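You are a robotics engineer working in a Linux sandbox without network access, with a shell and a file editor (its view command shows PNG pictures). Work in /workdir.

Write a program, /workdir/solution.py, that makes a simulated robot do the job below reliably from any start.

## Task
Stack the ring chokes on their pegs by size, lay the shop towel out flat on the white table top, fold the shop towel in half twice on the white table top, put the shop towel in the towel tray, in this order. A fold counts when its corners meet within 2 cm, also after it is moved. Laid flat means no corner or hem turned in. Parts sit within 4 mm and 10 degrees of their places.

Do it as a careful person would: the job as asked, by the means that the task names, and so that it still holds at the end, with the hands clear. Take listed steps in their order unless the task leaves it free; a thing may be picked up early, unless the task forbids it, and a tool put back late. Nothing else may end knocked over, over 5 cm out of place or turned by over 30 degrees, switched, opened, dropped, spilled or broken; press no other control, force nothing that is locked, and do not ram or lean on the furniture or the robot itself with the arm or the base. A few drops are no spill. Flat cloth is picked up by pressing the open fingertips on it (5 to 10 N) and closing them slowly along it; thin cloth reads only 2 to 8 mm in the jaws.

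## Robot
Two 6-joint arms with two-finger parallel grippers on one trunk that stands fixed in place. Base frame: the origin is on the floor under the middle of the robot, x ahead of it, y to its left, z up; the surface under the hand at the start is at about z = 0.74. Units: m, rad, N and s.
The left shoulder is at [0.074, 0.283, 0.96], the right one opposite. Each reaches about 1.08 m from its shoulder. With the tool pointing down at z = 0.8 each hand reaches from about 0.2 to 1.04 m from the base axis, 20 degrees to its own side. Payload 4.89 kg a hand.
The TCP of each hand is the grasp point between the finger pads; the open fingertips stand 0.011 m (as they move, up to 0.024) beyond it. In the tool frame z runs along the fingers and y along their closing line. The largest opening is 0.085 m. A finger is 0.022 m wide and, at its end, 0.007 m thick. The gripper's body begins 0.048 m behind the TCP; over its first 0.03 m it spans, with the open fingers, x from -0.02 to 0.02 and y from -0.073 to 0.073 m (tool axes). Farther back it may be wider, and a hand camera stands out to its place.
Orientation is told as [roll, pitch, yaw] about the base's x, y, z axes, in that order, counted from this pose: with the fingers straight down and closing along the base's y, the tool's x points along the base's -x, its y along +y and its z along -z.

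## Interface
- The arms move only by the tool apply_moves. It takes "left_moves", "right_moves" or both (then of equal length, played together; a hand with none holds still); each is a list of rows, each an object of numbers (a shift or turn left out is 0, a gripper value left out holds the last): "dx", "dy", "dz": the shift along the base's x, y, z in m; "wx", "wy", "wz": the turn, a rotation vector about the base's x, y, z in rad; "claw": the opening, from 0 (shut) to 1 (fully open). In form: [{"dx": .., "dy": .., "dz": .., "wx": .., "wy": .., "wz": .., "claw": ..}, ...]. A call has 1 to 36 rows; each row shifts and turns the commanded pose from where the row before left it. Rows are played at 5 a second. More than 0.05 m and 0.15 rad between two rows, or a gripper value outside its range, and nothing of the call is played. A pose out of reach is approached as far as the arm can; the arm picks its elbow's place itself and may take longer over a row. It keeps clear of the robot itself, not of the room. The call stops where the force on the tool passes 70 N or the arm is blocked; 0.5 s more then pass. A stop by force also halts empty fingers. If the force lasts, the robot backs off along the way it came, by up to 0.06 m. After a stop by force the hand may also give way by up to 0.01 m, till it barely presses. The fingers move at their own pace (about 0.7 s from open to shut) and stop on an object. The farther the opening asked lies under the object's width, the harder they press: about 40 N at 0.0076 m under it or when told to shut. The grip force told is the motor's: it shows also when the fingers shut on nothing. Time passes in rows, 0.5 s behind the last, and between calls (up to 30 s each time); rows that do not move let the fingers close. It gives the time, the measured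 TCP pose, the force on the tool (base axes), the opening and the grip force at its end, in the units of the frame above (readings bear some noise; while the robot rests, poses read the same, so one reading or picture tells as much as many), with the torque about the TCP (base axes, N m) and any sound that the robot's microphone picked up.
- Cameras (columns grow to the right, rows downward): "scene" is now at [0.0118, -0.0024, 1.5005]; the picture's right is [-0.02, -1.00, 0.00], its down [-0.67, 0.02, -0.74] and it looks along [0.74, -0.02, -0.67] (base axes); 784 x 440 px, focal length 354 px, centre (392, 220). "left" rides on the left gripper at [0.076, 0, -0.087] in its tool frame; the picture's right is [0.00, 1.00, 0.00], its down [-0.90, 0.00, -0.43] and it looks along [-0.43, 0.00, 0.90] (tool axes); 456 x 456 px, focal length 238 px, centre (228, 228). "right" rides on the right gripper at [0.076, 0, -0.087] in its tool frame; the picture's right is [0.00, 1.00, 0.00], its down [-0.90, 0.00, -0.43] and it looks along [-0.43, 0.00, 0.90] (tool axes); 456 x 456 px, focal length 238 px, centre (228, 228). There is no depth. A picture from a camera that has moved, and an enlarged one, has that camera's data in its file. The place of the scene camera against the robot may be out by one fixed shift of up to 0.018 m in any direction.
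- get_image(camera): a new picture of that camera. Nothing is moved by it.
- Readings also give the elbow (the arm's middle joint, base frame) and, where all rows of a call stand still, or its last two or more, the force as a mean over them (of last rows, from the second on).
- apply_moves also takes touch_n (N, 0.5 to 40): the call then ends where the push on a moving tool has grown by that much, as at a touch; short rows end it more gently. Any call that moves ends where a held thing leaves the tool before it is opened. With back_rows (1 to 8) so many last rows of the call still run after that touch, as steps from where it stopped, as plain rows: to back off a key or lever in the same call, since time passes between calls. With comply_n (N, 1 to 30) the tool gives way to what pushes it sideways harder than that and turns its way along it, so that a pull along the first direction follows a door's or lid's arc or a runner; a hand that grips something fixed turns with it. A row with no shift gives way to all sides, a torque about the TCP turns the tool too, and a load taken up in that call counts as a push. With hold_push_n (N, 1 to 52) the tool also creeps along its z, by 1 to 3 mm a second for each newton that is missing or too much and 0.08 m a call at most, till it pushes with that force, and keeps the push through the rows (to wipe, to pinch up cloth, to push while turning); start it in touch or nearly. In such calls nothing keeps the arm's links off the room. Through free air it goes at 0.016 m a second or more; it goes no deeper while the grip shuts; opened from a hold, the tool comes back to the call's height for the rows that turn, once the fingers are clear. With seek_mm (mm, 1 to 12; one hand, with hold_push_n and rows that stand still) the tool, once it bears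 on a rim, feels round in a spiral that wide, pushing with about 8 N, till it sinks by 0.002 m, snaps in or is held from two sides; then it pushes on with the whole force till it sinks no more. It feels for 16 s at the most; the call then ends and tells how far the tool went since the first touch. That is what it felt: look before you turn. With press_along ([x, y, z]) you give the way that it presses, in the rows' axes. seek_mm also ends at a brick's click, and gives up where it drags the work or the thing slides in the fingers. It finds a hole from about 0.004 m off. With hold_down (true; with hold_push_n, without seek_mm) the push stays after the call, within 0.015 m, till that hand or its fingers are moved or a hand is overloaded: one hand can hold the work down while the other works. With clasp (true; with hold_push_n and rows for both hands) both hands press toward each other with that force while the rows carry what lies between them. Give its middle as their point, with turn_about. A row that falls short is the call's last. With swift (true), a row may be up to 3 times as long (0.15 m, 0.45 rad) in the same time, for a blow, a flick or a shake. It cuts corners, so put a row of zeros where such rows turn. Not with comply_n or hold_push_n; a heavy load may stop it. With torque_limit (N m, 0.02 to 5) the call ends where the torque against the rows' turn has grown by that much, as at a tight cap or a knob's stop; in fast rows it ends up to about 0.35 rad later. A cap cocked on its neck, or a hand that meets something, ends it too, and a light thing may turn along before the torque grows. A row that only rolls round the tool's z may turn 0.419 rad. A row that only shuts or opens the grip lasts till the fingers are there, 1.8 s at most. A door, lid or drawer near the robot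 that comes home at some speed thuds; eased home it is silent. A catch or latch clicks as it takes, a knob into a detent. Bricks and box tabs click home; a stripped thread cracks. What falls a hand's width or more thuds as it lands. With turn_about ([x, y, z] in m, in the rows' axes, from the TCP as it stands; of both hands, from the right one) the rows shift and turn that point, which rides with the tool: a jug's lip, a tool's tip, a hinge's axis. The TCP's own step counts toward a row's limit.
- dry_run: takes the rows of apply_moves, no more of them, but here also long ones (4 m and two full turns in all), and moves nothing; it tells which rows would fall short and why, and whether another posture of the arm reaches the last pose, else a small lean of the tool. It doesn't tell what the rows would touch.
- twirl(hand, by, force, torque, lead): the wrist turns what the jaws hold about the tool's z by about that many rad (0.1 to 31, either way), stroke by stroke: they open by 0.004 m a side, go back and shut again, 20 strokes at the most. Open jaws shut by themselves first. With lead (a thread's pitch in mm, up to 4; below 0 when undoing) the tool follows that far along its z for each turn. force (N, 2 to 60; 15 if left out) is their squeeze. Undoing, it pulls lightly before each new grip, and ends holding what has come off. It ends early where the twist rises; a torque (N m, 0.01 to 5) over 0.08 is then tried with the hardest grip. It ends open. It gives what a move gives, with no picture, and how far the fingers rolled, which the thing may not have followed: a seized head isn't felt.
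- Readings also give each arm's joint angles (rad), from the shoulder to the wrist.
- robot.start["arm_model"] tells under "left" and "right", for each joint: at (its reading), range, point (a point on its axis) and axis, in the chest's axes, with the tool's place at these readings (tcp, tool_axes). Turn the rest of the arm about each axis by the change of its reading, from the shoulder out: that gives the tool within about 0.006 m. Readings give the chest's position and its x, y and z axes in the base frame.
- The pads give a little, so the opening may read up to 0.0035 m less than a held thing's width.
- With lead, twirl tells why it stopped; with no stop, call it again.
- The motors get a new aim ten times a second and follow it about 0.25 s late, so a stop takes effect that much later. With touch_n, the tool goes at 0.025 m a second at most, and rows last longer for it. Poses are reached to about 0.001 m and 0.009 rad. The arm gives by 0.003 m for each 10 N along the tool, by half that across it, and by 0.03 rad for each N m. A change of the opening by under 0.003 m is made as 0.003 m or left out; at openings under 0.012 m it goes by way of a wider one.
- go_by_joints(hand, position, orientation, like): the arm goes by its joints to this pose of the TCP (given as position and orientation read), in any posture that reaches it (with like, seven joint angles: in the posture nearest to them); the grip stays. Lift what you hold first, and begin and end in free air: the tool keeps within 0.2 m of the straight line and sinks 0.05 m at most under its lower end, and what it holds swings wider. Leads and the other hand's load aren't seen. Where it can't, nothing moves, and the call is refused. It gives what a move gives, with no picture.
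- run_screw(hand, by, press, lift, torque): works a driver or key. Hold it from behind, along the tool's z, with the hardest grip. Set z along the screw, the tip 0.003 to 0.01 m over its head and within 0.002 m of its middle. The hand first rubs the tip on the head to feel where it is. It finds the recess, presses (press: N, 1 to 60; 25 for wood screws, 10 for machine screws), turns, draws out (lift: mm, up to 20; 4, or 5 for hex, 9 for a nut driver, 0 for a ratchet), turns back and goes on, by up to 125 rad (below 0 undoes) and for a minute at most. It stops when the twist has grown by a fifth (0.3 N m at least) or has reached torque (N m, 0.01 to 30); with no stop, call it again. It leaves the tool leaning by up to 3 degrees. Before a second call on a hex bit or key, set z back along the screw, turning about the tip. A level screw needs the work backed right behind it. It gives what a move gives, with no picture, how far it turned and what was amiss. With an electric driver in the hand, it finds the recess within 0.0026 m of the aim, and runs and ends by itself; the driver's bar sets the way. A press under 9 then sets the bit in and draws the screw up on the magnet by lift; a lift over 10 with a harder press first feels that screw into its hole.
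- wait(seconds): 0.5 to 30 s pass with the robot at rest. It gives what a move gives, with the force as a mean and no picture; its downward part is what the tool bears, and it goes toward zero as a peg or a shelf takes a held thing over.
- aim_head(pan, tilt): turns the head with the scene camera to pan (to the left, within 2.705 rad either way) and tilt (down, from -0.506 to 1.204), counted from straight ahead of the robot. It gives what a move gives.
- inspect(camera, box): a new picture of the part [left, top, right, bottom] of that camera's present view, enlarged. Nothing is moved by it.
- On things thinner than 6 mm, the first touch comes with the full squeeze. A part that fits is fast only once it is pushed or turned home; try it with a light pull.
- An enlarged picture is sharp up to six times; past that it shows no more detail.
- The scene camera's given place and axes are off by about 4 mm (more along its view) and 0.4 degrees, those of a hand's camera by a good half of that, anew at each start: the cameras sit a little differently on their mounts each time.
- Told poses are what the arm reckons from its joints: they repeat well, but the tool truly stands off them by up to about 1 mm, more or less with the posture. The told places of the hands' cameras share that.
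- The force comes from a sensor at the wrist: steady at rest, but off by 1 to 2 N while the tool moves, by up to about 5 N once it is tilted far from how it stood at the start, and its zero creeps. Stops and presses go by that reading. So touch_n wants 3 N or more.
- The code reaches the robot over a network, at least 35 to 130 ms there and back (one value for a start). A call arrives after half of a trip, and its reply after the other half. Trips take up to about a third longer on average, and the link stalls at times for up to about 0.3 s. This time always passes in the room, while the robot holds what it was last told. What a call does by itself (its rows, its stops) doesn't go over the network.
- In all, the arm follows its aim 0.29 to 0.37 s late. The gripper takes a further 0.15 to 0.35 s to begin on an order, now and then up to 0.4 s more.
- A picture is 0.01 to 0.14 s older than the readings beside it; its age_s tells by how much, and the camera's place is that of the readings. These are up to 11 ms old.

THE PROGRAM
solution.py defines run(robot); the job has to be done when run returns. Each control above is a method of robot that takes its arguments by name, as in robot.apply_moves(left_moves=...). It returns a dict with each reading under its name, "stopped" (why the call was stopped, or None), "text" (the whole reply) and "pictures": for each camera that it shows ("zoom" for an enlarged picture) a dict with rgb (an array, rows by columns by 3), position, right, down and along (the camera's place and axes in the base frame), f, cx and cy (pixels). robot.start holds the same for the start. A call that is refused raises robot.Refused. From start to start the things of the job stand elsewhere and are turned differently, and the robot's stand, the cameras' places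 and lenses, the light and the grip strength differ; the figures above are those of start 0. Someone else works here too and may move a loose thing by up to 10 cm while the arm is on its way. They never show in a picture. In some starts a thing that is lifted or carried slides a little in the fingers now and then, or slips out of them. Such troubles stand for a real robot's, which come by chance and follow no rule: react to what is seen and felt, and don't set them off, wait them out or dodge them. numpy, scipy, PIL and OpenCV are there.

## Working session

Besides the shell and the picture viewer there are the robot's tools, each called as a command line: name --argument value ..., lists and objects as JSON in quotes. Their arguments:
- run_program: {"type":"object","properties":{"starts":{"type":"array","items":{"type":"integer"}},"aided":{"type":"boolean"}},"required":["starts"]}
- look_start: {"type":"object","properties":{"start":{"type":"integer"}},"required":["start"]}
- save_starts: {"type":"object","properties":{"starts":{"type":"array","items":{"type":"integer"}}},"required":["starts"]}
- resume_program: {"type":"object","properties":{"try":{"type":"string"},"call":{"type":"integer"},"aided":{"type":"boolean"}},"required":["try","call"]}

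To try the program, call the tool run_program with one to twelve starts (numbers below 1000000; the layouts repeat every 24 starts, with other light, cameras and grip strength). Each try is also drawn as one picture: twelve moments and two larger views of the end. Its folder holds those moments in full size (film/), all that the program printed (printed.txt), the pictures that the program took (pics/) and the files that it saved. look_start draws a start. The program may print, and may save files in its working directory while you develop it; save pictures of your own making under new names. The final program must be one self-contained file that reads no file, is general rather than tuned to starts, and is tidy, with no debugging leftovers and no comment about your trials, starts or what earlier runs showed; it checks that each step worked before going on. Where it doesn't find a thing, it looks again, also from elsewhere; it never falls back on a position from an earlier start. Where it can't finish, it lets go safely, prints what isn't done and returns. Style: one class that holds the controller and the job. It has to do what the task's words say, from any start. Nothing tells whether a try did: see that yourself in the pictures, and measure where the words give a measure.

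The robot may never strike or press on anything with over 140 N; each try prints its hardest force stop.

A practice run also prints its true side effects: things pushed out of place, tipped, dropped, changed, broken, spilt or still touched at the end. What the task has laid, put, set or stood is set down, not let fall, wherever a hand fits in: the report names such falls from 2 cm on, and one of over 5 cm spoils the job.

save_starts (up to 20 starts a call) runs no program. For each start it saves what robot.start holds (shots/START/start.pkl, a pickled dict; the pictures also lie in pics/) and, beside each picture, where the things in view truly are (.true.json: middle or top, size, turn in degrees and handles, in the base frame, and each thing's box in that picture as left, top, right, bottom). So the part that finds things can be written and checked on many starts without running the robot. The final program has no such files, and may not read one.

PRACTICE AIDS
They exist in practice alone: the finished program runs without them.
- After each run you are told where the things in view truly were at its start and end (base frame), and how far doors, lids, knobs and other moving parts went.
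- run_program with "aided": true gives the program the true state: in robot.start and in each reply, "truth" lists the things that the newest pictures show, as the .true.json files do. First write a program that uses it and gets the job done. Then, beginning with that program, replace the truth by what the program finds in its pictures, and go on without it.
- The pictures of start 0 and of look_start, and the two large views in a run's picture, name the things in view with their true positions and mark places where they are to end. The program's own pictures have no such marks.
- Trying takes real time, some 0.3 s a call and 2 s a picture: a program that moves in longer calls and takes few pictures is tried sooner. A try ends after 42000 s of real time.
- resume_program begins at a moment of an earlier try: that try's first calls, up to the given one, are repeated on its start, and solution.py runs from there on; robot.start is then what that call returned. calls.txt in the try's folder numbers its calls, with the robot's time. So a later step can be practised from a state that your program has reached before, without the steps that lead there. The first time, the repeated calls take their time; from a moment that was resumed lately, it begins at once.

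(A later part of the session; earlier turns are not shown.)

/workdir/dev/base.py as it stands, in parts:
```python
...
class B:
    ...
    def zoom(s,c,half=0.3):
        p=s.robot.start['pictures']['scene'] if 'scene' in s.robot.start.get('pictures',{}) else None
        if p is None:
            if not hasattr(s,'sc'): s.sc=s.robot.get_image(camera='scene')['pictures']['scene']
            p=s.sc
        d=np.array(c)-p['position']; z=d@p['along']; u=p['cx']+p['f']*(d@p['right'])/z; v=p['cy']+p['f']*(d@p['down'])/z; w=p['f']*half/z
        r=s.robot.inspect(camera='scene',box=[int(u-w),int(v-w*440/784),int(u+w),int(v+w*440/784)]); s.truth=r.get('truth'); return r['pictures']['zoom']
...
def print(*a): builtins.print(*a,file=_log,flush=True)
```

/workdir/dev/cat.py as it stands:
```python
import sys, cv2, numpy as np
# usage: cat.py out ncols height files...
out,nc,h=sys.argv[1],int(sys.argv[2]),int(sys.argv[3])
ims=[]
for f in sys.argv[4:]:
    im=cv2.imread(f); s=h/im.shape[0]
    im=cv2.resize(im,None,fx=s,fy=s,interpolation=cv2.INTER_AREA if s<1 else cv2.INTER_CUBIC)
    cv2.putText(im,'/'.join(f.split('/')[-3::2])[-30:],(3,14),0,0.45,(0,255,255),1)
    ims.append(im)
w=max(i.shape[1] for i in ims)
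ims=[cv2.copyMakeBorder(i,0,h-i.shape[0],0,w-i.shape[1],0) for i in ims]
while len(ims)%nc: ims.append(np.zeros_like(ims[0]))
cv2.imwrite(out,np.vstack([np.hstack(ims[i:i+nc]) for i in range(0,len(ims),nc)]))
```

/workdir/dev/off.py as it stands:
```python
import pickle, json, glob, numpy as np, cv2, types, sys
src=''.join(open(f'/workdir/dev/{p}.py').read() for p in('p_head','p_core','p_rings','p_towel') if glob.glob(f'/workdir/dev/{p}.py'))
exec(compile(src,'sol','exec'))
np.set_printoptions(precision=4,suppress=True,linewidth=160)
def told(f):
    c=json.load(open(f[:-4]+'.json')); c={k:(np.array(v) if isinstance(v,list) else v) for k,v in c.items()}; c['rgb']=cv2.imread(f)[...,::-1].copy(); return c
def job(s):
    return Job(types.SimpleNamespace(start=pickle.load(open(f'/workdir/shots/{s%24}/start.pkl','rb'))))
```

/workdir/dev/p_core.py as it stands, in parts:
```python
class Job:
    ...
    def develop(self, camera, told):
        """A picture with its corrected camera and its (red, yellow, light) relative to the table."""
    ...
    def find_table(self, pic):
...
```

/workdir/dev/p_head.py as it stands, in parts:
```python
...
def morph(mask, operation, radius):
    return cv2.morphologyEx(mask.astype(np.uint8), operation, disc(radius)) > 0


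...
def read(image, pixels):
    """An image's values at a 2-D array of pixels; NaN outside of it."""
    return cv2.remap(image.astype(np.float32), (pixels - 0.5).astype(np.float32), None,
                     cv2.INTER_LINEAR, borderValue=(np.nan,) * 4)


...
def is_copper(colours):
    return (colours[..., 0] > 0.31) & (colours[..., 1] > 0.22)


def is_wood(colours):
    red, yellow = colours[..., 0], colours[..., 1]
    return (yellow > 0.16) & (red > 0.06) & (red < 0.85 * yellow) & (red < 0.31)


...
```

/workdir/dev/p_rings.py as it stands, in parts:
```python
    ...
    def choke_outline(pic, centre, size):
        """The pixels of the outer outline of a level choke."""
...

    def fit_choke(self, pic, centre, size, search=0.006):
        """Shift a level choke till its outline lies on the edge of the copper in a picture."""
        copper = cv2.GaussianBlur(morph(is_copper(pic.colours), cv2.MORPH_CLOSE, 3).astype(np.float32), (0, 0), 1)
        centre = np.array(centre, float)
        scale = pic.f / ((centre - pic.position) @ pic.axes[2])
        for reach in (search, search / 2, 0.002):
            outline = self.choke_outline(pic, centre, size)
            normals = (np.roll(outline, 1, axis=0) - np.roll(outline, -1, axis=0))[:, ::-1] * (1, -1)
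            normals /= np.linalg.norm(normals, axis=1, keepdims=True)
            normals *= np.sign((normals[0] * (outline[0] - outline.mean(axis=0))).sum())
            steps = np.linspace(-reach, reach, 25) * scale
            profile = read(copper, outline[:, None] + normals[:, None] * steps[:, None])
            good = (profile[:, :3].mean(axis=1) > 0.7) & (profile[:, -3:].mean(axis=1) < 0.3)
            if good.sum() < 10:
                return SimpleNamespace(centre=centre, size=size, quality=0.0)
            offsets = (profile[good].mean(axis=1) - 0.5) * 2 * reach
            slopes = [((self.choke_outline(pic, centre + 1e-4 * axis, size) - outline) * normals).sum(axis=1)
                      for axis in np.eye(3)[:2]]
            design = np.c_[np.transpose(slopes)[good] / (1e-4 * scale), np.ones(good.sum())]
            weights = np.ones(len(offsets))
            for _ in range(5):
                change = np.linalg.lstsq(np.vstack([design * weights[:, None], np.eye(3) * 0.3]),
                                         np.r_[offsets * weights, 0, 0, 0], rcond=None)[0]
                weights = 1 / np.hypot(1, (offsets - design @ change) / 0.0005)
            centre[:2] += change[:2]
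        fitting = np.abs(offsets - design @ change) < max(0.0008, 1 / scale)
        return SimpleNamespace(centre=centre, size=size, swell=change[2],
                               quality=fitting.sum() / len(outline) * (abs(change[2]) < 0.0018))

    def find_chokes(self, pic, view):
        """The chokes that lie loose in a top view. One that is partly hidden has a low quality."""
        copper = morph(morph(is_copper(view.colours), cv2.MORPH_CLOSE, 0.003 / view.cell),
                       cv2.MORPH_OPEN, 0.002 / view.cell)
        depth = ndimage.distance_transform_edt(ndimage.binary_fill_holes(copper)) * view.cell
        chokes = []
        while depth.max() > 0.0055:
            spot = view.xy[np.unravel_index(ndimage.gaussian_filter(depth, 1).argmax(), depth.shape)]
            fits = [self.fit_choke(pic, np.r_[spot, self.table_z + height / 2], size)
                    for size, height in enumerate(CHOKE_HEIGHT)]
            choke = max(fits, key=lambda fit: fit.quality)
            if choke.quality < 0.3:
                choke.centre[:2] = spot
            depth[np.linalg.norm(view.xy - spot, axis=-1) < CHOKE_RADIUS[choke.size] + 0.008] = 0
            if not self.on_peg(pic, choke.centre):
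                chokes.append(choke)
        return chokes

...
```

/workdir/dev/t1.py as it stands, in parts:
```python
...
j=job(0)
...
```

View /workdir/start0/pics/000_scene.png

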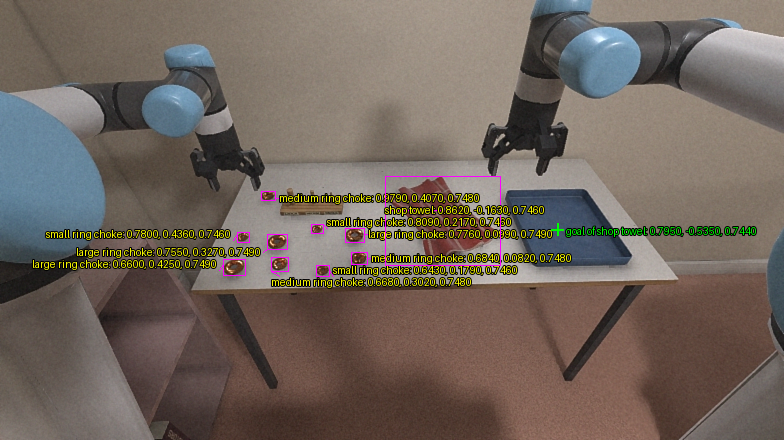

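```bash
cd /workdir && cat > dev/t2.py <<'E'
from off import *
ims=[]
for s in (4,18,23):
    R=f'runs/007_start{s}'; j=job(s)
    F=sorted(glob.glob(R+'/pics/*zoom.png'))
    j.table=j.find_table(j.develop('scene',told(sorted(glob.glob(R+'/pics/*scene.png'))[-1])))
    row=[]
    for k,cam in((1,'scene'),(9,'left'),(11,'left')):
        t=told(F[k]); pic=j.develop(cam,t); im=t['rgb'][...,::-1].copy()
        if cam=='scene': im=im[:, 150:606]; c=pic.colours[:,150:606]; im=np.pad(im,((0,16),(0,0),(0,0))); c=np.pad(c,((0,16),(0,0),(0,0)))
        else: c=pic.colours
        v=np.dstack([np.clip(c[...,1]*300+60,0,255),np.clip((c[...,2]+2)*100,0,255)*0+is_copper(c)*150,np.clip(c[...,0]*300+60,0,255)]).astype(np.uint8)
        row.append(np.vstack([im,v]))
    ims.append(np.hstack(row))
cv2.imwrite('dev/v.png',ims[0]); cv2.imwrite('dev/v2.png',ims[1])
E
python3 dev/t2.py
```

```text
(no output)
```

View /workdir/dev/v.png

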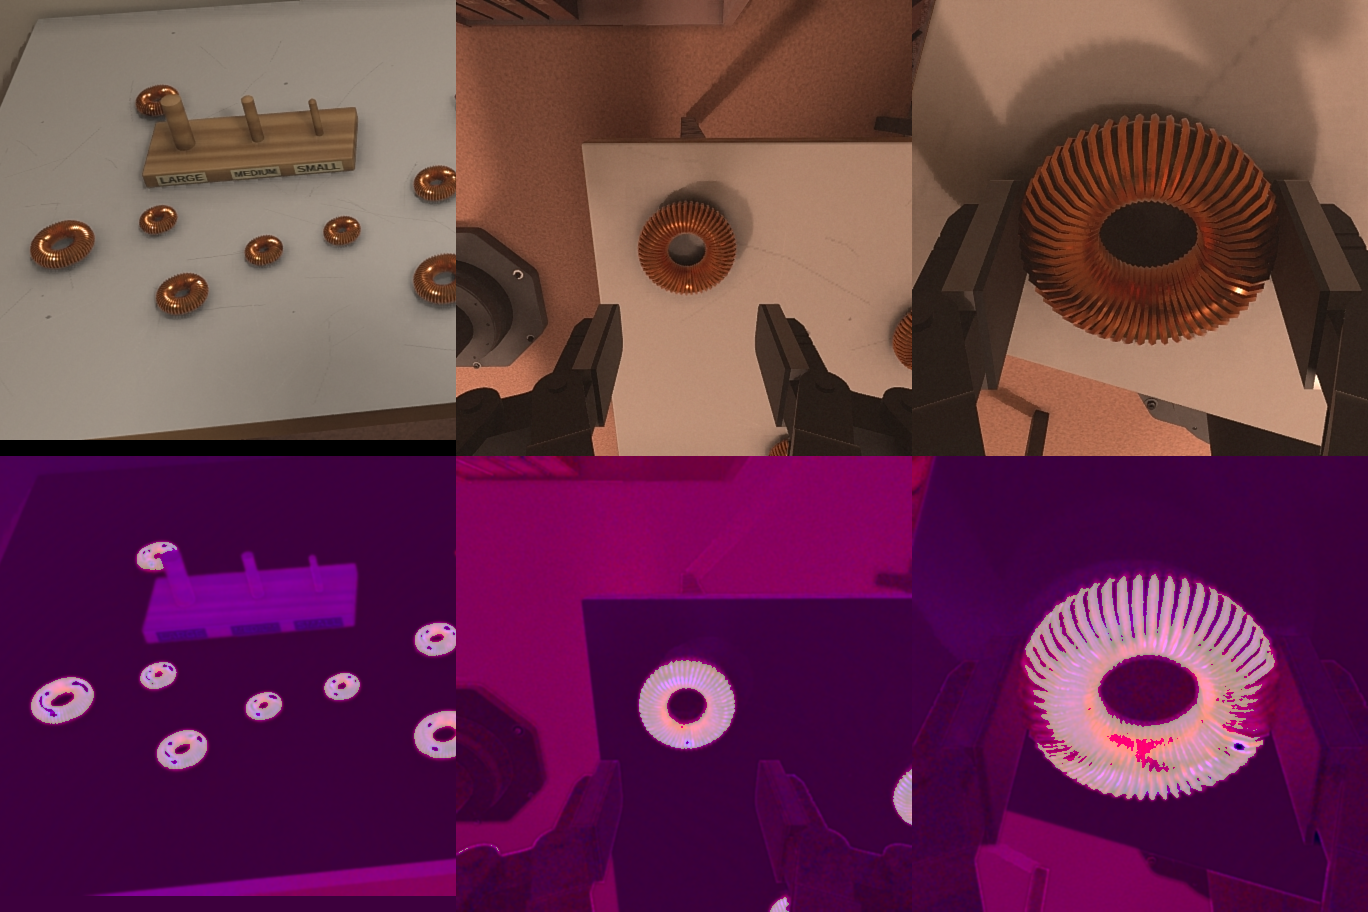

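View /workdir/dev/v2.png

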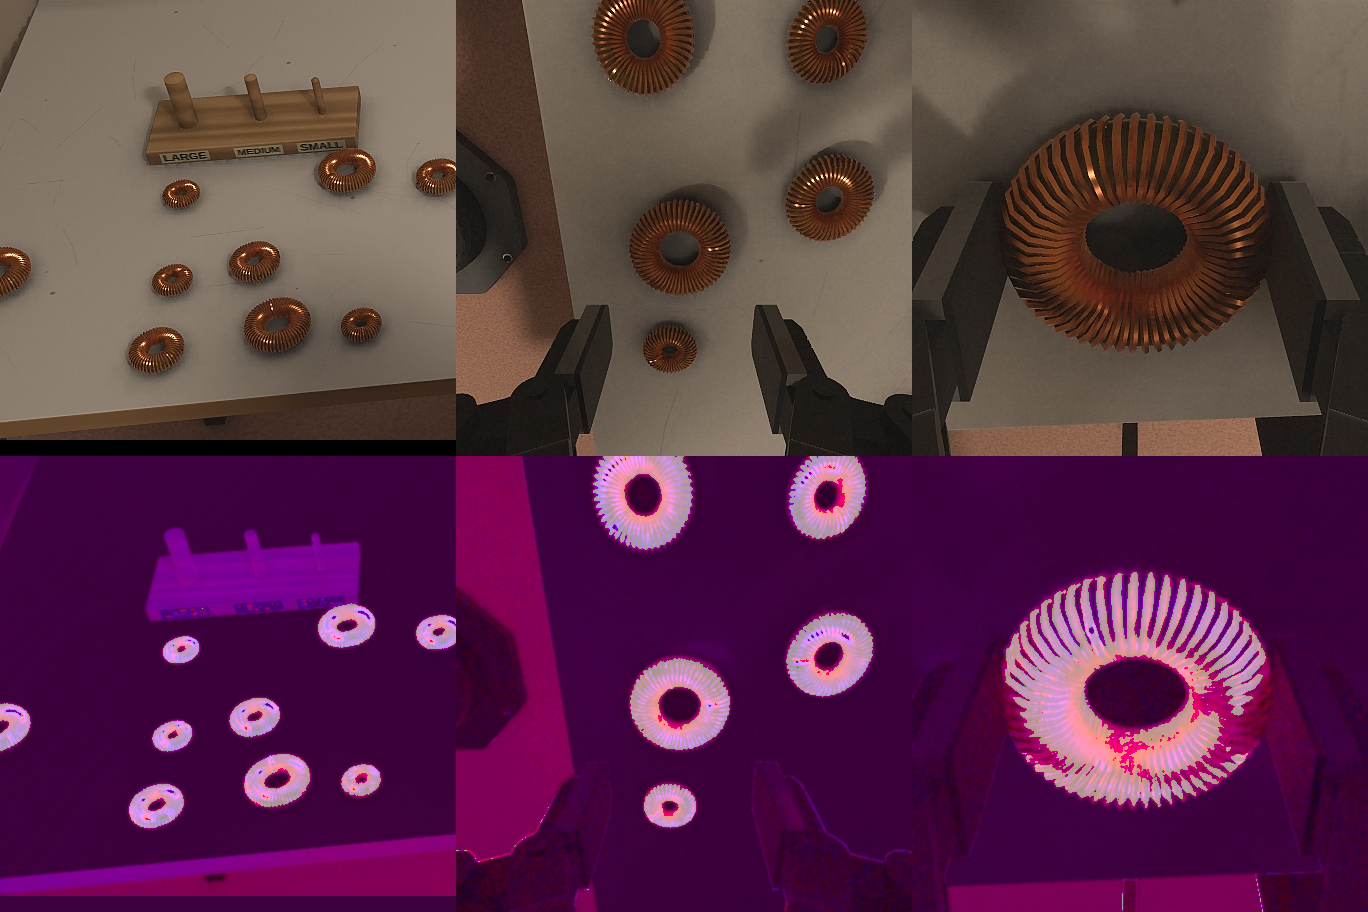

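```bash
cd /workdir && python3 - <<'E'
import re
s=open('dev/p_head.py').read()
s=s.replace("""    return (colours[..., 0] > 0.31) & (colours[..., 1] > 0.22)""","""    red, yellow = colours[..., 0], colours[..., 1]
    return (red + yellow > 0.36) & (yellow > 0.25 * red) & (red > 0.78 * yellow)""")
s=s.replace("""    return (yellow > 0.16) & (red > 0.06) & (red < 0.85 * yellow) & (red < 0.31)""","""    return (yellow > 0.14) & (red > 0.3 * yellow) & (red < 0.78 * yellow)""")
open('dev/p_head.py','w').write(s)
E
cat > dev/t3.py <<'E'
from off import *
for s in (4,9,18,23,1):
    R=f'runs/007_start{s}'; j=job(s)
    F=sorted(glob.glob(R+'/pics/*zoom.png'))
    j.table=j.find_table(j.develop('scene',told(sorted(glob.glob(R+'/pics/*scene.png'))[-1])))
    for k,cam in((1,'scene'),(2,'left'),(9,'left')):
        t=told(F[k]); pic=j.develop(cam,t); c=pic.colours.reshape(-1,3); c=c[(c[:,0]+c[:,1]>0.4)&(c[:,1]>0.2)]
        print(s,k,np.histogram(c[:,0]/c[:,1],bins=np.arange(0.3,1.6,0.1))[0])
E
python3 dev/t3.py; python3 dev/t1.py
```

```text
4 1 [   0    0  179 3103 8216 3180 3707 3538 3093 2477 1286  538]
4 2 [  227   241   457 15282 25074  8414  2536  2374  1891  1137   648   385]
4 9 [   0    4   19   51  124  289  808 1420 1549 1033  585  412]
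9 1 [   0    5  101 3112 6658 3271 2640 3079 3104 2594 1651  868]
9 2 [    0     1   118  9955 27045 11705  2432  1916  2277  2883  2688  1587]
9 9 [   0    0   15  117  223  520 1062 1402 1531 1211  736  507]
18 1 [   48    71   295  3873 10960  5126  3630  3217  2678  2145  1184   538]
18 2 [  195    81   430 14274 26543  9365  2938  2259  1952  1405   865   500]
18 9 [   7   29  119  353 1011 1990 2958 3551 3542 2939 1896 1380]
23 1 [  62   97  509 4732 8540 4920 3153 2258 2475 2075 1397  509]
23 2 [   86    68   281 13965 26836  8763  2389  1436   775   389   244   178]
23 9 [   0    3   51   87  128  288  620 1162 1347 1214  803  452]
1 1 [   60   125   710  6630 10977  5333  4397  3205  1616   890   518   310]
1 2 [    3     0   227 17936 27602  4520  1402   949   547   226   141    44]
1 9 [   0    0    8   65  286  898 1565 1632 1051  559  311  168]
-0.017502836842693714
0.005025192820075297
0.02991533827838755
4 [ 0.58  -0.768  1.16   0.504] {'scene': array([0.0779, 0.0861, 5.0339], dtype=float32)}
    ls q0.00 -20.0,-8.0 sw0.0 | ls q0.00 -17.0,-8.0 sw0.0 | ls q0.00 -16.0,-3.0 sw0.0 | ms q0.00 -21.0,-1.0 sw0.0 | ms q0.00 -20.0,-7.0 sw0.0 | ss q0.00 -20.0,-4.0 sw0.0 | ss q0.00 -24.0,-7.0 sw0.0 | ss q0.00 -22.0,-6.0 sw0.0 | ms q0.00 -22.0,-1.0 sw0.0 | ms q0.00 71.0,99.0 sw0.0 | ms q0.00 -78.0,-23.0 sw0.0 | ss q0.00 74.0,-7.0 sw0.0 | ss q0.00 126.0,40.0 sw0.0 | ms q0.00 -46.0,-101.0 sw0.0 | ls q0.00 -35.0,-28.0 sw0.0
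   board None
   board (array([0.9014, 0.2265]), [(array([0.9014, 0.1758]), np.float64(0.0016)), (array([0.9014, 0.2351]), np.float64(0.0054)), (array([0.9014, 0.3037]), np.float64(0.0089))])
   peg None   peg (array([0.9017, 0.241 ]), np.float64(0.0051), np.float64(0.8201))   peg None
    ss q0.00 114.6,40.2 sw0.0 | sL q0.27 85.6,-103.8 sw0.7 | sm q0.19 90.6,-17.8 sw0.4 | ss q0.19 89.6,-64.8 sw1.0 | ss q0.85 2.3,-3.1 sw-0.9 | ss q0.19 100.6,16.2 sw-0.9 | ms q0.00 76.6,104.2 sw0.0 | ms q0.21 -67.4,-19.8 sw-0.5 | ms q0.00 -2.4,-16.8 sw0.0 | ms q0.00 106.6,116.2 sw0.0 | ms q0.00 107.6,88.2 sw0.0 | ss q0.00 74.6,16.2 sw0.0 | ms q0.00 -55.4,-143.8 sw0.0
    lL q1.00 0.3,1.2 sw-1.1 | ls q0.00 -24.2,-0.8 sw0.0
   hand [-1.9709 -4.5869  0.    ] 0.62 -1.3   hand [-2.0665 -4.5488  0.    ] 0.67 -1.3   hand [ 3.9918 -0.4533  0.    ] 0.52 -1.4   hand [ 3.6819 -0.5284  0.    ] 0.6 -1.42.5490121841430664
9 [ 0.58  -0.776  1.16   0.5  ] {'scene': array([0.0933, 0.1108, 5.0071], dtype=float32)}
    ls q0.00 -16.0,-12.0 sw0.0 | ls q0.00 -18.0,-11.0 sw0.0 | ls q0.00 -24.0,-8.0 sw0.0 | ms q0.00 -22.0,-14.0 sw0.0 | ms q0.00 -17.0,-10.0 sw0.0 | ms q0.00 -18.0,-11.0 sw0.0 | ss q0.00 -17.0,-9.0 sw0.0 | ss q0.00 -22.0,-11.0 sw0.0 | ss q0.00 -23.0,-13.0 sw0.0 | ss q0.00 60.0,55.0 sw0.0 | ls q0.00 52.0,70.0 sw0.0 | ms q0.00 -6.0,-92.0 sw0.0 | ls q0.00 4.0,-8.0 sw0.0 | ss q0.00 84.0,-7.0 sw0.0 | ls q0.00 20.0,48.0 sw0.0 | ss q0.00 62.0,-47.0 sw0.0 | ls q0.00 82.0,74.0 sw0.0 | ss q0.00 42.0,-17.0 sw0.0 | ss q0.00 26.0,-61.0 sw0.0
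   board None
   board NoneTraceback (most recent call last):
  File "/workdir/dev/t1.py", line 20, in <module>
    for p in b[1]:
             ~^^^
TypeError: 'NoneType' object is not subscriptable
```

```bash
cd /workdir && python3 - <<'E'
import re
s=open('dev/p_head.py').read()
s=s.replace("""    red, yellow = colours[..., 0], colours[..., 1]
    return (red + yellow > 0.36) & (yellow > 0.25 * red) & (red > 0.78 * yellow)""","""    return (colours[..., 0] > 0.33) & (colours[..., 1] > 0.22)""")
s=s.replace("""    return (yellow > 0.14) & (red > 0.3 * yellow) & (red < 0.78 * yellow)""","""    return (yellow > 0.14) & (red > 0.3 * yellow) & (red < 1.05 * yellow) & (red < 0.33)""")
open('dev/p_head.py','w').write(s)
s=open('dev/p_rings.py').read()
a=s.index('    def fit_choke'); b=s.index('    def find_chokes')
s=s[:a]+'''    def fit_choke(self, pic, centre, size, search=0.006):
        """Shift a level choke till its outline lies on the edge of its colour in a picture."""
        centre = np.array(centre, float)
        scale = pic.f / ((centre - pic.position) @ pic.axes[2])
        tinted = morph(pic.colours[..., 0] + pic.colours[..., 1] > 0.34, cv2.MORPH_CLOSE, max(1, 0.0012 * scale))
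        for reach in np.maximum((search, search / 2, 0.002), 2.5 / scale):
            outline = self.choke_outline(pic, centre, size)
            normals = (np.roll(outline, 1, axis=0) - np.roll(outline, -1, axis=0))[:, ::-1] * (1, -1)
            normals /= np.linalg.norm(normals, axis=1, keepdims=True)
            normals *= np.sign((normals[0] * (outline[0] - outline.mean(axis=0))).sum())
            steps = np.linspace(-reach, reach, 25) * scale
            profile = read(tinted, outline[:, None] + normals[:, None] * steps[:, None])
            profile = np.maximum.accumulate(profile[:, ::-1], axis=1)
            good = (profile[:, 0] < 0.2) & (profile[:, -1] > 0.8)
            if good.sum() < 10:
                return SimpleNamespace(centre=centre, size=size, quality=0.0)
            offsets = (profile[good].mean(axis=1) - 0.5) * 2 * reach
            slopes = [((self.choke_outline(pic, centre + 1e-4 * axis, size) - outline) * normals).sum(axis=1)
                      for axis in np.eye(3)[:2]]
            design = np.c_[np.transpose(slopes)[good] / (1e-4 * scale), np.ones(good.sum())]
            weights = np.ones(len(offsets))
            for _ in range(5):
                change = np.linalg.lstsq(np.vstack([design * weights[:, None], np.eye(3) * 0.3]),
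                                         np.r_[offsets * weights, 0, 0, 0], rcond=None)[0]
                weights = 1 / np.hypot(1, (offsets - design @ change) / 0.0005)
            centre[:2] += change[:2]
        fitting = np.abs(offsets - design @ change) < max(0.0008, 0.7 / scale)
        return SimpleNamespace(centre=centre, size=size, swell=change[2],
                               quality=fitting.sum() / len(outline) * (abs(change[2]) < 0.0022))

'''+s[b:]
open('dev/p_rings.py','w').write(s)
E
python3 dev/t1.py
```

```text
-0.017502836842693714
0.005025192820075297
0.02991533827838755
4 [ 0.58  -0.768  1.16   0.504] {'scene': array([0.0779, 0.0861, 5.0339], dtype=float32)}
    lL q1.00 -18.6,-9.7 sw-1.3 | lL q0.98 -16.8,-2.4 sw-1.3 | lL q1.00 -21.2,-8.3 sw-1.3 | mm q0.98 -19.1,-6.3 sw-1.4 | mm q1.00 -20.1,-1.8 sw-1.4 | ss q1.00 -19.1,-3.1 sw-1.4 | ss q0.92 -19.6,-5.2 sw-1.7 | ss q1.00 -20.7,-6.1 sw-1.3 | mm q0.81 -25.1,-6.8 sw-1.5
   board (array([0.8997, 0.2378]), [(array([0.8978, 0.1753]), np.float64(0.0029)), (array([0.8996, 0.2348]), np.float64(0.0053)), (array([0.9017, 0.3044]), np.float64(0.0103))])
   board (array([0.9012, 0.2384]), [(array([0.8998, 0.1757]), np.float64(0.0034)), (array([0.9011, 0.2352]), np.float64(0.0057)), (array([0.9027, 0.3045]), np.float64(0.0099))])
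   peg None   peg (array([0.9013, 0.2411]), np.float64(0.005), np.float64(0.8207))   peg None
    ss q1.00 2.1,-3.1 sw-0.8 | ms q0.23 -1.4,-16.8 sw1.4
    lL q1.00 0.3,1.2 sw-1.0 | ls q0.00 -24.2,-0.8 sw0.0
   hand [-2.0457 -4.516   0.    ] 0.88 -1.3   hand [-2.0901 -4.5153  0.    ] 0.96 -1.4   hand [ 4.0279 -0.4598  0.    ] 0.75 -1.5   hand [ 3.3879 -0.5269  0.    ] 0.6 -1.21.801107406616211
9 [ 0.58  -0.776  1.16   0.5  ] {'scene': array([0.0933, 0.1108, 5.0071], dtype=float32)}
    lL q1.00 -17.3,-13.2 sw-1.2 | lL q0.92 -19.7,-8.4 sw-1.5 | lL q0.98 -19.4,-11.2 sw-1.1 | mm q0.98 -22.0,-13.4 sw-1.3 | mm q1.00 -17.5,-10.1 sw-1.4 | mm q1.00 -17.4,-11.3 sw-1.3 | ss q0.98 -16.1,-8.2 sw-1.5 | ss q0.92 -18.6,-12.2 sw-1.3 | ss q0.85 -17.5,-10.8 sw-0.8
   board (array([0.9013, 0.2322]), [(array([0.8996, 0.1701]), np.float64(0.0025)), (array([0.9012, 0.2288]), np.float64(0.0055)), (array([0.903 , 0.2988]), np.float64(0.0094))])
   board (array([0.902 , 0.2325]), [(array([0.902 , 0.1696]), np.float64(0.0034)), (array([0.902 , 0.2289]), np.float64(0.0057)), (array([0.902 , 0.2983]), np.float64(0.0095))])
   peg None   peg None   peg None
    ss q0.81 -1.3,-2.9 sw-0.7 | ls q0.25 3.4,12.8 sw1.6 | ls q0.00 -21.6,-0.2 sw0.0 | ls q0.00 17.4,-2.2 sw0.0
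    ms q0.00 -2.5,-14.1 sw0.0 | ms q0.00 -9.5,6.9 sw0.0 | ms q0.00 -14.5,9.9 sw0.0
   hand [-3.446   1.4968  0.    ] 0.71 -0.2   hand [-3.5684  1.4436  0.    ] 0.83 -0.3   hand [-3.7142  0.1254  0.    ] 0.81 0.3   hand [-3.783   0.2962  0.    ] 0.83 0.41.7930493354797363
18 [ 0.604 -0.78   1.192  0.504] {'scene': array([0.1046, 0.121 , 4.9154], dtype=float32)}
    lL q0.92 6.4,-6.8 sw0.1 | lL q0.96 5.4,-8.7 sw-0.1 | lL q0.98 5.9,-6.3 sw-0.6 | mm q0.92 6.6,-6.8 sw-0.3 | mm q0.96 6.1,-7.1 sw-0.4 | mm q0.92 6.0,-5.5 sw-0.1 | ss q0.96 6.1,-7.3 sw-0.2 | ss q1.00 5.5,-7.0 sw-0.4 | ss q0.92 6.0,-6.7 sw-0.7
   board (array([0.9279, 0.2359]), [(array([0.927 , 0.1727]), np.float64(0.0043)), (array([0.9279, 0.2329]), np.float64(0.0066)), (array([0.9289, 0.3027]), np.float64(0.0103))])
   board (array([0.9279, 0.2359]), [(array([0.9273, 0.173 ]), np.float64(0.0042)), (array([0.9279, 0.2329]), np.float64(0.0064)), (array([0.9286, 0.3026]), np.float64(0.0101))])
   peg None   peg (array([0.9281, 0.2376]), np.float64(0.0062), np.float64(0.7974))   peg None
    lL q1.00 -0.5,1.2 sw-0.8 | mm q0.50 -0.0,1.2 sw-0.5 | ss q1.00 -0.9,1.2 sw-0.8
    lL q1.00 -0.4,1.8 sw-0.5 | mm q1.00 -0.5,1.3 sw-0.7 | mm q0.67 0.1,1.7 sw-1.2 | ss q1.00 -1.2,2.3 sw-0.7 | ss q0.77 -0.7,1.4 sw-0.9
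   hand [ 1.9001 -0.1422  0.    ] 0.71 -0.8   hand [1.6394 0.0157 0.    ] 0.83 -0.5   hand [2.1578 0.7537 0.    ] 0.83 -0.4   hand [1.8759 0.7003 0.    ] 0.85 -0.21.8966679573059082
23 [ 0.58  -0.716  1.164  0.56 ] {'scene': array([0.0787, 0.1065, 5.097 ], dtype=float32)}
    lL q1.00 -18.6,-1.7 sw-0.5 | lL q0.96 -17.9,-0.6 sw-0.5 | mm q1.00 -20.0,-1.1 sw-0.6 | mm q1.00 -17.1,-1.0 sw-0.7 | mm q0.96 -17.1,1.6 sw-0.8 | ss q1.00 -16.7,0.1 sw-0.7 | ss q1.00 -18.7,-0.3 sw-0.6 | ss q1.00 -18.8,-1.6 sw-0.4 | lL q0.27 -29.0,12.0 sw-1.0
   board (array([0.903, 0.293]), [(array([0.903 , 0.2309]), np.float64(0.0041)), (array([0.903 , 0.2902]), np.float64(0.0063)), (array([0.903 , 0.3598]), np.float64(0.0101))])
   board (array([0.9025, 0.293 ]), [(array([0.9025, 0.2305]), np.float64(0.0039)), (array([0.9025, 0.2901]), np.float64(0.0062)), (array([0.9025, 0.3595]), np.float64(0.0099))])
   peg None   peg (array([0.9025, 0.2897]), np.float64(0.005), np.float64(0.8246))   peg None
    mm q0.94 0.4,-1.4 sw-0.5 | ss q1.00 -0.2,-2.1 sw-0.8
    lL q1.00 0.5,-1.1 sw-0.4 | ss q0.58 2.0,-1.4 sw-0.9
   hand [-1.043  -0.3716  0.    ] 0.88 -0.6   hand [-1.0924 -0.4203  0.    ] 0.96 -0.6   hand [ 1.9932 -0.516   0.    ] 0.81 -0.3   hand [ 1.8055 -0.5065  0.    ] 0.69 -0.31.5947647094726562
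1 [ 0.6   -0.772  1.184  0.5  ] {'scene': array([0.0887, 0.1229, 5.1401], dtype=float32)}
    lL q0.98 -2.5,-11.8 sw-0.3 | lL q1.00 -0.3,-13.6 sw-0.5 | lL q0.98 -2.1,-6.7 sw-0.2 | mm q0.96 -5.3,-13.2 sw-0.5 | mm q0.96 0.3,-10.7 sw-0.6 | mm q1.00 -0.4,-6.1 sw-0.3 | ss q1.00 -3.4,-14.9 sw-0.3 | ss q0.98 -1.7,-10.4 sw-0.2 | ss q0.77 0.6,-6.5 sw-0.4
   board (array([0.9173, 0.2329]), [(array([0.9163, 0.1706]), np.float64(0.0046)), (array([0.9172, 0.2301]), np.float64(0.0066)), (array([0.9183, 0.2993]), np.float64(0.0104))])
   board (array([0.9176, 0.2335]), [(array([0.9176, 0.1713]), np.float64(0.0043)), (array([0.9176, 0.2302]), np.float64(0.0064)), (array([0.9176, 0.2989]), np.float64(0.01))])
   peg None   peg (array([0.918 , 0.2353]), np.float64(0.0055), np.float64(0.8123))   peg None
    mm q1.00 -1.5,-1.3 sw-0.6 | ss q0.90 -2.6,-1.4 sw-0.4
    mm q0.90 2.4,4.3 sw-0.7 | ss q1.00 2.2,2.6 sw-0.7
   hand [ 3.1413 -0.9727  0.    ] 0.79 -0.7   hand [0. 0. 0.] 0.0 0   hand [3.3085 1.044  0.    ] 0.94 -0.2   hand [3.3328 1.2676 0.    ] 0.98 -0.11.6801347732543945
```

```bash
cd /workdir && python3 - <<'E'
import json,glob
for s in range(24):
    T=json.load(open(glob.glob(f'shots/{s}/pics/*scene.true.json')[0]))
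    T=T if isinstance(T,list) else T.get('things',T)
    print(s,sorted({(t['name'][0],tuple(t['size'])) for t in T if 'choke' in t['name']}))
E
python3 dev/cat.py dev/v.png 4 400 $(for s in 9 18; do ls runs/007_start$s/pics/*zoom.png | sed -n '3p;4p;6p;10p'; done)
```

```text
0 [('l', (0.056, 0.053, 0.018)), ('m', (0.045, 0.042, 0.016)), ('s', (0.035, 0.033, 0.013))]
1 [('l', (0.056, 0.053, 0.018)), ('m', (0.045, 0.042, 0.016)), ('s', (0.035, 0.033, 0.013))]
2 [('l', (0.056, 0.053, 0.018)), ('m', (0.045, 0.042, 0.016)), ('s', (0.035, 0.033, 0.013))]
3 [('l', (0.056, 0.053, 0.018)), ('m', (0.045, 0.042, 0.016)), ('s', (0.035, 0.033, 0.013))]
4 [('l', (0.056, 0.053, 0.018)), ('m', (0.045, 0.042, 0.016)), ('s', (0.035, 0.033, 0.013))]
5 [('l', (0.056, 0.053, 0.018)), ('m', (0.045, 0.042, 0.016)), ('s', (0.035, 0.033, 0.013))]
6 [('l', (0.056, 0.053, 0.018)), ('m', (0.045, 0.042, 0.016)), ('s', (0.035, 0.033, 0.013))]
7 [('l', (0.056, 0.053, 0.018)), ('m', (0.045, 0.042, 0.016)), ('s', (0.035, 0.033, 0.013))]
8 [('l', (0.056, 0.053, 0.018)), ('m', (0.045, 0.042, 0.016)), ('s', (0.035, 0.033, 0.013))]
9 [('l', (0.056, 0.053, 0.018)), ('m', (0.045, 0.042, 0.016)), ('s', (0.035, 0.033, 0.013))]
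10 [('l', (0.056, 0.053, 0.018)), ('m', (0.045, 0.042, 0.016)), ('s', (0.035, 0.033, 0.013))]
11 [('l', (0.056, 0.053, 0.018)), ('m', (0.045, 0.042, 0.016)), ('s', (0.035, 0.033, 0.013))]
12 [('l', (0.056, 0.053, 0.018)), ('m', (0.045, 0.042, 0.016)), ('s', (0.035, 0.033, 0.013))]
13 [('l', (0.056, 0.053, 0.018)), ('m', (0.045, 0.042, 0.016)), ('s', (0.035, 0.033, 0.013))]
14 [('l', (0.056, 0.053, 0.018)), ('m', (0.045, 0.042, 0.016)), ('s', (0.035, 0.033, 0.013))]
15 [('l', (0.056, 0.053, 0.018)), ('m', (0.045, 0.042, 0.016)), ('s', (0.035, 0.033, 0.013))]
16 [('l', (0.056, 0.053, 0.018)), ('m', (0.045, 0.042, 0.016)), ('s', (0.035, 0.033, 0.013))]
17 [('l', (0.056, 0.053, 0.018)), ('m', (0.045, 0.042, 0.016)), ('s', (0.035, 0.033, 0.013))]
18 [('l', (0.056, 0.053, 0.018)), ('m', (0.045, 0.042, 0.016)), ('s', (0.035, 0.033, 0.013))]
19 [('l', (0.056, 0.053, 0.018)), ('m', (0.045, 0.042, 0.016)), ('s', (0.035, 0.033, 0.013))]
20 [('l', (0.056, 0.053, 0.018)), ('m', (0.045, 0.042, 0.016)), ('s', (0.035, 0.033, 0.013))]
21 [('l', (0.056, 0.053, 0.018)), ('m', (0.045, 0.042, 0.016)), ('s', (0.035, 0.033, 0.013))]
22 [('l', (0.056, 0.053, 0.018)), ('m', (0.045, 0.042, 0.016)), ('s', (0.035, 0.033, 0.013))]
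23 [('l', (0.056, 0.053, 0.018)), ('m', (0.045, 0.042, 0.016)), ('s', (0.035, 0.033, 0.013))]
```

View /workdir/dev/v.png

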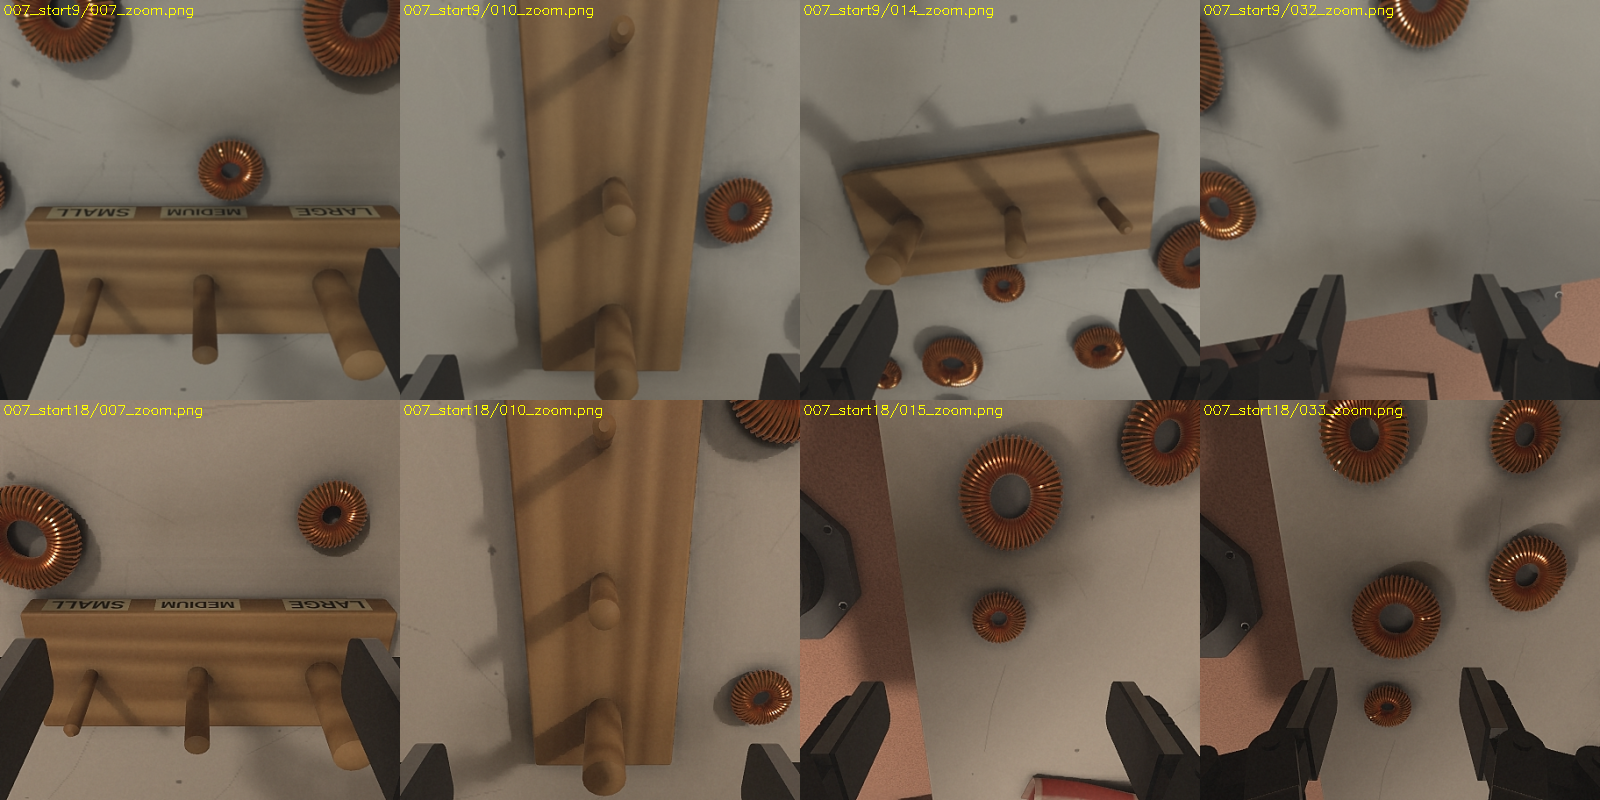

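```bash
cd /workdir && python3 - <<'E'
import json,glob
T=json.load(open(glob.glob(f'shots/0/pics/*scene.true.json')[0]))
for t in T:
    if 'choke' not in t['name'] or t is T[0]: print(t)
print(T[1])
E
cat runs/007_start9/log.txt; cat runs/007_start9/printed.txt | head -40; ls runs/007_start9
```

```text
   left hand out of reach, approached as far as the arm can: row 11 (row 11: joint 6 at its end (1 is at the shoulder); short by 0.002 m and 0.07 rad)
   left hand out of reach, approached as far as the arm can: row 1 (row 1: joint 6 at its end (1 is at the shoulder); short by 0.024 m and 0.122 rad)
  stopped: stopped in row 7 (left hand): the force on the tool changed by as much as was asked; the commanded pose now lies on the row's line, as far along as the tool got
touch left t 20.6 [0.6652, 0.0487, 0.7607] [0.003, 0.0, 1.573] F [-0.8, -0.2, 2.0] w 0.0513 g 0.0
grip left t 23.8 [0.665, 0.0488, 0.7664] [0.003, -0.002, 1.573] F [0.1, 0.3, 0.4] w 0.0345 g 33.0
up left t 25.2 [0.6645, 0.0489, 0.8495] [0.005, -0.002, 1.573] F [-0.9, 0.2, -0.6] w 0.0345 g 32.7
low left t 26.5 [0.6654, 0.0495, 0.7736] [0.003, 0.0, 1.573] F [-0.2, -0.1, 0.5] w 0.0345 g 33.2
  stopped: stopped in row 5 (left hand): the force on the tool changed by as much as was asked; the commanded pose now lies on the row's line, as far along as the tool got
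down left t 28.2 [0.6653, 0.0491, 0.7663] [0.005, -0.002, 1.573] F [-0.5, -0.3, 1.3] w 0.0345 g 32.6
 left t 30.9 [0.6646, 0.0493, 0.85] [0.005, 0.0, 1.573] F [-0.1, -0.7, 1.1] w 0.0513 g 0.1
   left hand out of reach, approached as far as the arm can: row 11 (row 11: joint 6 at its end (1 is at the shoulder); short by 0.014 m and 0.14 rad)
  stopped: stopped in row 7 (left hand): the force on the tool changed by as much as was asked; the commanded pose now lies on the row's line, as far along as the tool got
touch left t 40.8 [0.6749, 0.4156, 0.7554] [0.0, 0.0, 1.573] F [0.1, 0.2, 1.9] w 0.0725 g 0.1
grip left t 43.8 [0.6736, 0.4165, 0.7613] [-0.002, 0.0, 1.573] F [-0.5, -0.2, 0.2] w 0.0548 g 32.2
up left t 45.2 [0.6735, 0.4157, 0.8502] [-0.002, 0.0, 1.573] F [-0.1, 0.3, -1.3] w 0.0548 g 32.4
low left t 46.7 [0.6746, 0.416, 0.7677] [-0.004, 0.0, 1.573] F [-0.6, 0.7, -0.5] w 0.0548 g 32.5
  stopped: stopped in row 5 (left hand): the force on the tool changed by as much as was asked; the commanded pose now lies on the row's line, as far along as the tool got
down left t 48.2 [0.6745, 0.4158, 0.7612] [-0.002, 0.0, 1.573] F [0.8, -0.2, 1.0] w 0.0548 g 32.7
 left t 50.9 [0.6735, 0.4164, 0.85] [-0.002, 0.0, 1.573] F [-0.4, -0.2, -0.2] w 0.0725 g 0.0
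dx left t 51.9 [0.6747, 0.4163, 0.8503] [-0.002, 0.0, 1.573] F [-0.2, -0.1, -0.4] w 0.0725 g 0.1
dx left t 52.8 [0.6758, 0.4162, 0.8503] [-0.002, 0.0, 1.573] F [0.1, -0.2, -0.3] w 0.0725 g 0.1
dx left t 53.8 [0.6767, 0.4161, 0.8501] [-0.002, 0.0, 1.573] F [0.0, 0.1, -0.2] w 0.0725 g 0.1
dx left t 54.7 [0.6778, 0.4159, 0.8501] [-0.002, 0.0, 1.573] F [-0.5, 0.2, 0.0] w 0.0725 g 0.0
0 left t 55.7 [0.6778, 0.4159, 0.8501] [-0.002, 0.0, 1.573] F [-0.4, 0.2, -0.2] w 0.0725 g 0.0
0 left t 56.6 [0.6778, 0.4159, 0.8501] [-0.002, 0.0, 1.573] F [-0.7, 0.0, -0.3] w 0.0725 g 0.1
0 left t 57.6 [0.6778, 0.4159, 0.8501] [-0.002, 0.0, 1.573] F [-0.7, 0.0, 0.1] w 0.0725 g 0.1
calls.txt
film
film.png
log.txt
pics
printed.txt
solution.py
truth.jsonTraceback (most recent call last):
  File "<stdin>", line 4, in <module>
TypeError: string indices must be integers, not 'str'
```

```bash
cd /workdir && python3 - <<'E'
import json,glob
T=json.load(open(glob.glob(f'shots/0/pics/*scene.true.json')[0]))
print(T.keys()); 
for k,v in T.items():
    if k!='things': print(k,v)
for t in T['things']:
    if 'choke' not in t['name'] or t is T['things'][0]: print(t)
E
head -c 1500 runs/007_start9/calls.txt
```

```text
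dict_keys(['time_s', 'things'])
time_s 0.0
{'name': 'large ring choke', 'centre': [0.66, 0.425, 0.749], 'size': [0.056, 0.053, 0.018], 'yaw': 59.0, 'tilt': 0, 'foot_top_z': [0.74, 0.758], 'box': [223, 259, 245, 275]}
{'name': 'shop towel', 'centre': [0.862, -0.163, 0.746], 'corners': [[0.952, 0.003, 0.756], [0.661, -0.112, 0.743], [0.777, -0.345, 0.741], [1.069, -0.196, 0.741]], 'top_z': 0.764, 'own_corners': [[0.658, -0.142, 0.741], [0.777, -0.345, 0.741], [1.069, -0.196, 0.741], [0.963, -0.005, 0.741]], 'lies_open': 0.46, 'box': [385, 176, 500, 265]}
{'name': 'white table top', 'top': [0.89, -0.13, 0.74], 'size': [1.28, 0.58], 'yaw': -90.0}
{'name': 'towel tray', 'top': [0.795, -0.535, 0.744], 'size': [0.258, 0.298], 'yaw': -90.0}
1 2.4 s apply_moves
2 3.5 s aim_head
3 3.5 s get_image
4 3.6 s inspect
5 3.7 s inspect
6 6.3 s apply_moves
7 6.3 s inspect
8 9.5 s apply_moves
9 9.6 s inspect
10 12.6 s apply_moves
11 12.6 s inspect
12 13.6 s apply_moves
13 13.7 s inspect
14 16.8 s apply_moves
15 16.9 s inspect
16 18.7 s apply_moves
17 20.6 s apply_moves
18 21.5 s apply_moves
19 23.8 s apply_moves
20 23.9 s inspect
21 25.2 s apply_moves
22 25.3 s inspect
23 26.5 s apply_moves
24 28.2 s apply_moves
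25 29.5 s apply_moves
26 30.9 s apply_moves
27 33.8 s apply_moves
28 33.9 s inspect
29 36.7 s apply_moves
30 36.8 s inspect
31 38.6 s apply_moves
32 40.8 s apply_moves
33 41.8 s apply_moves
34 43.8 s apply_moves
35 43.9 s inspect
36 45.2 s apply_moves
37 45.3 s inspect
38 46.7 s apply_moves
39 48.2 s apply_moves
40 49.5 s apply_moves
41 50.9 s apply_moves
42 51.9 s apply_moves
43 52.8 s apply_moves
44 53.8 s apply_moves
45 54.7 s apply_moves
46 55.7 s apply_moves
47 56.6 s apply_moves
48 57.6 s apply_moves
```

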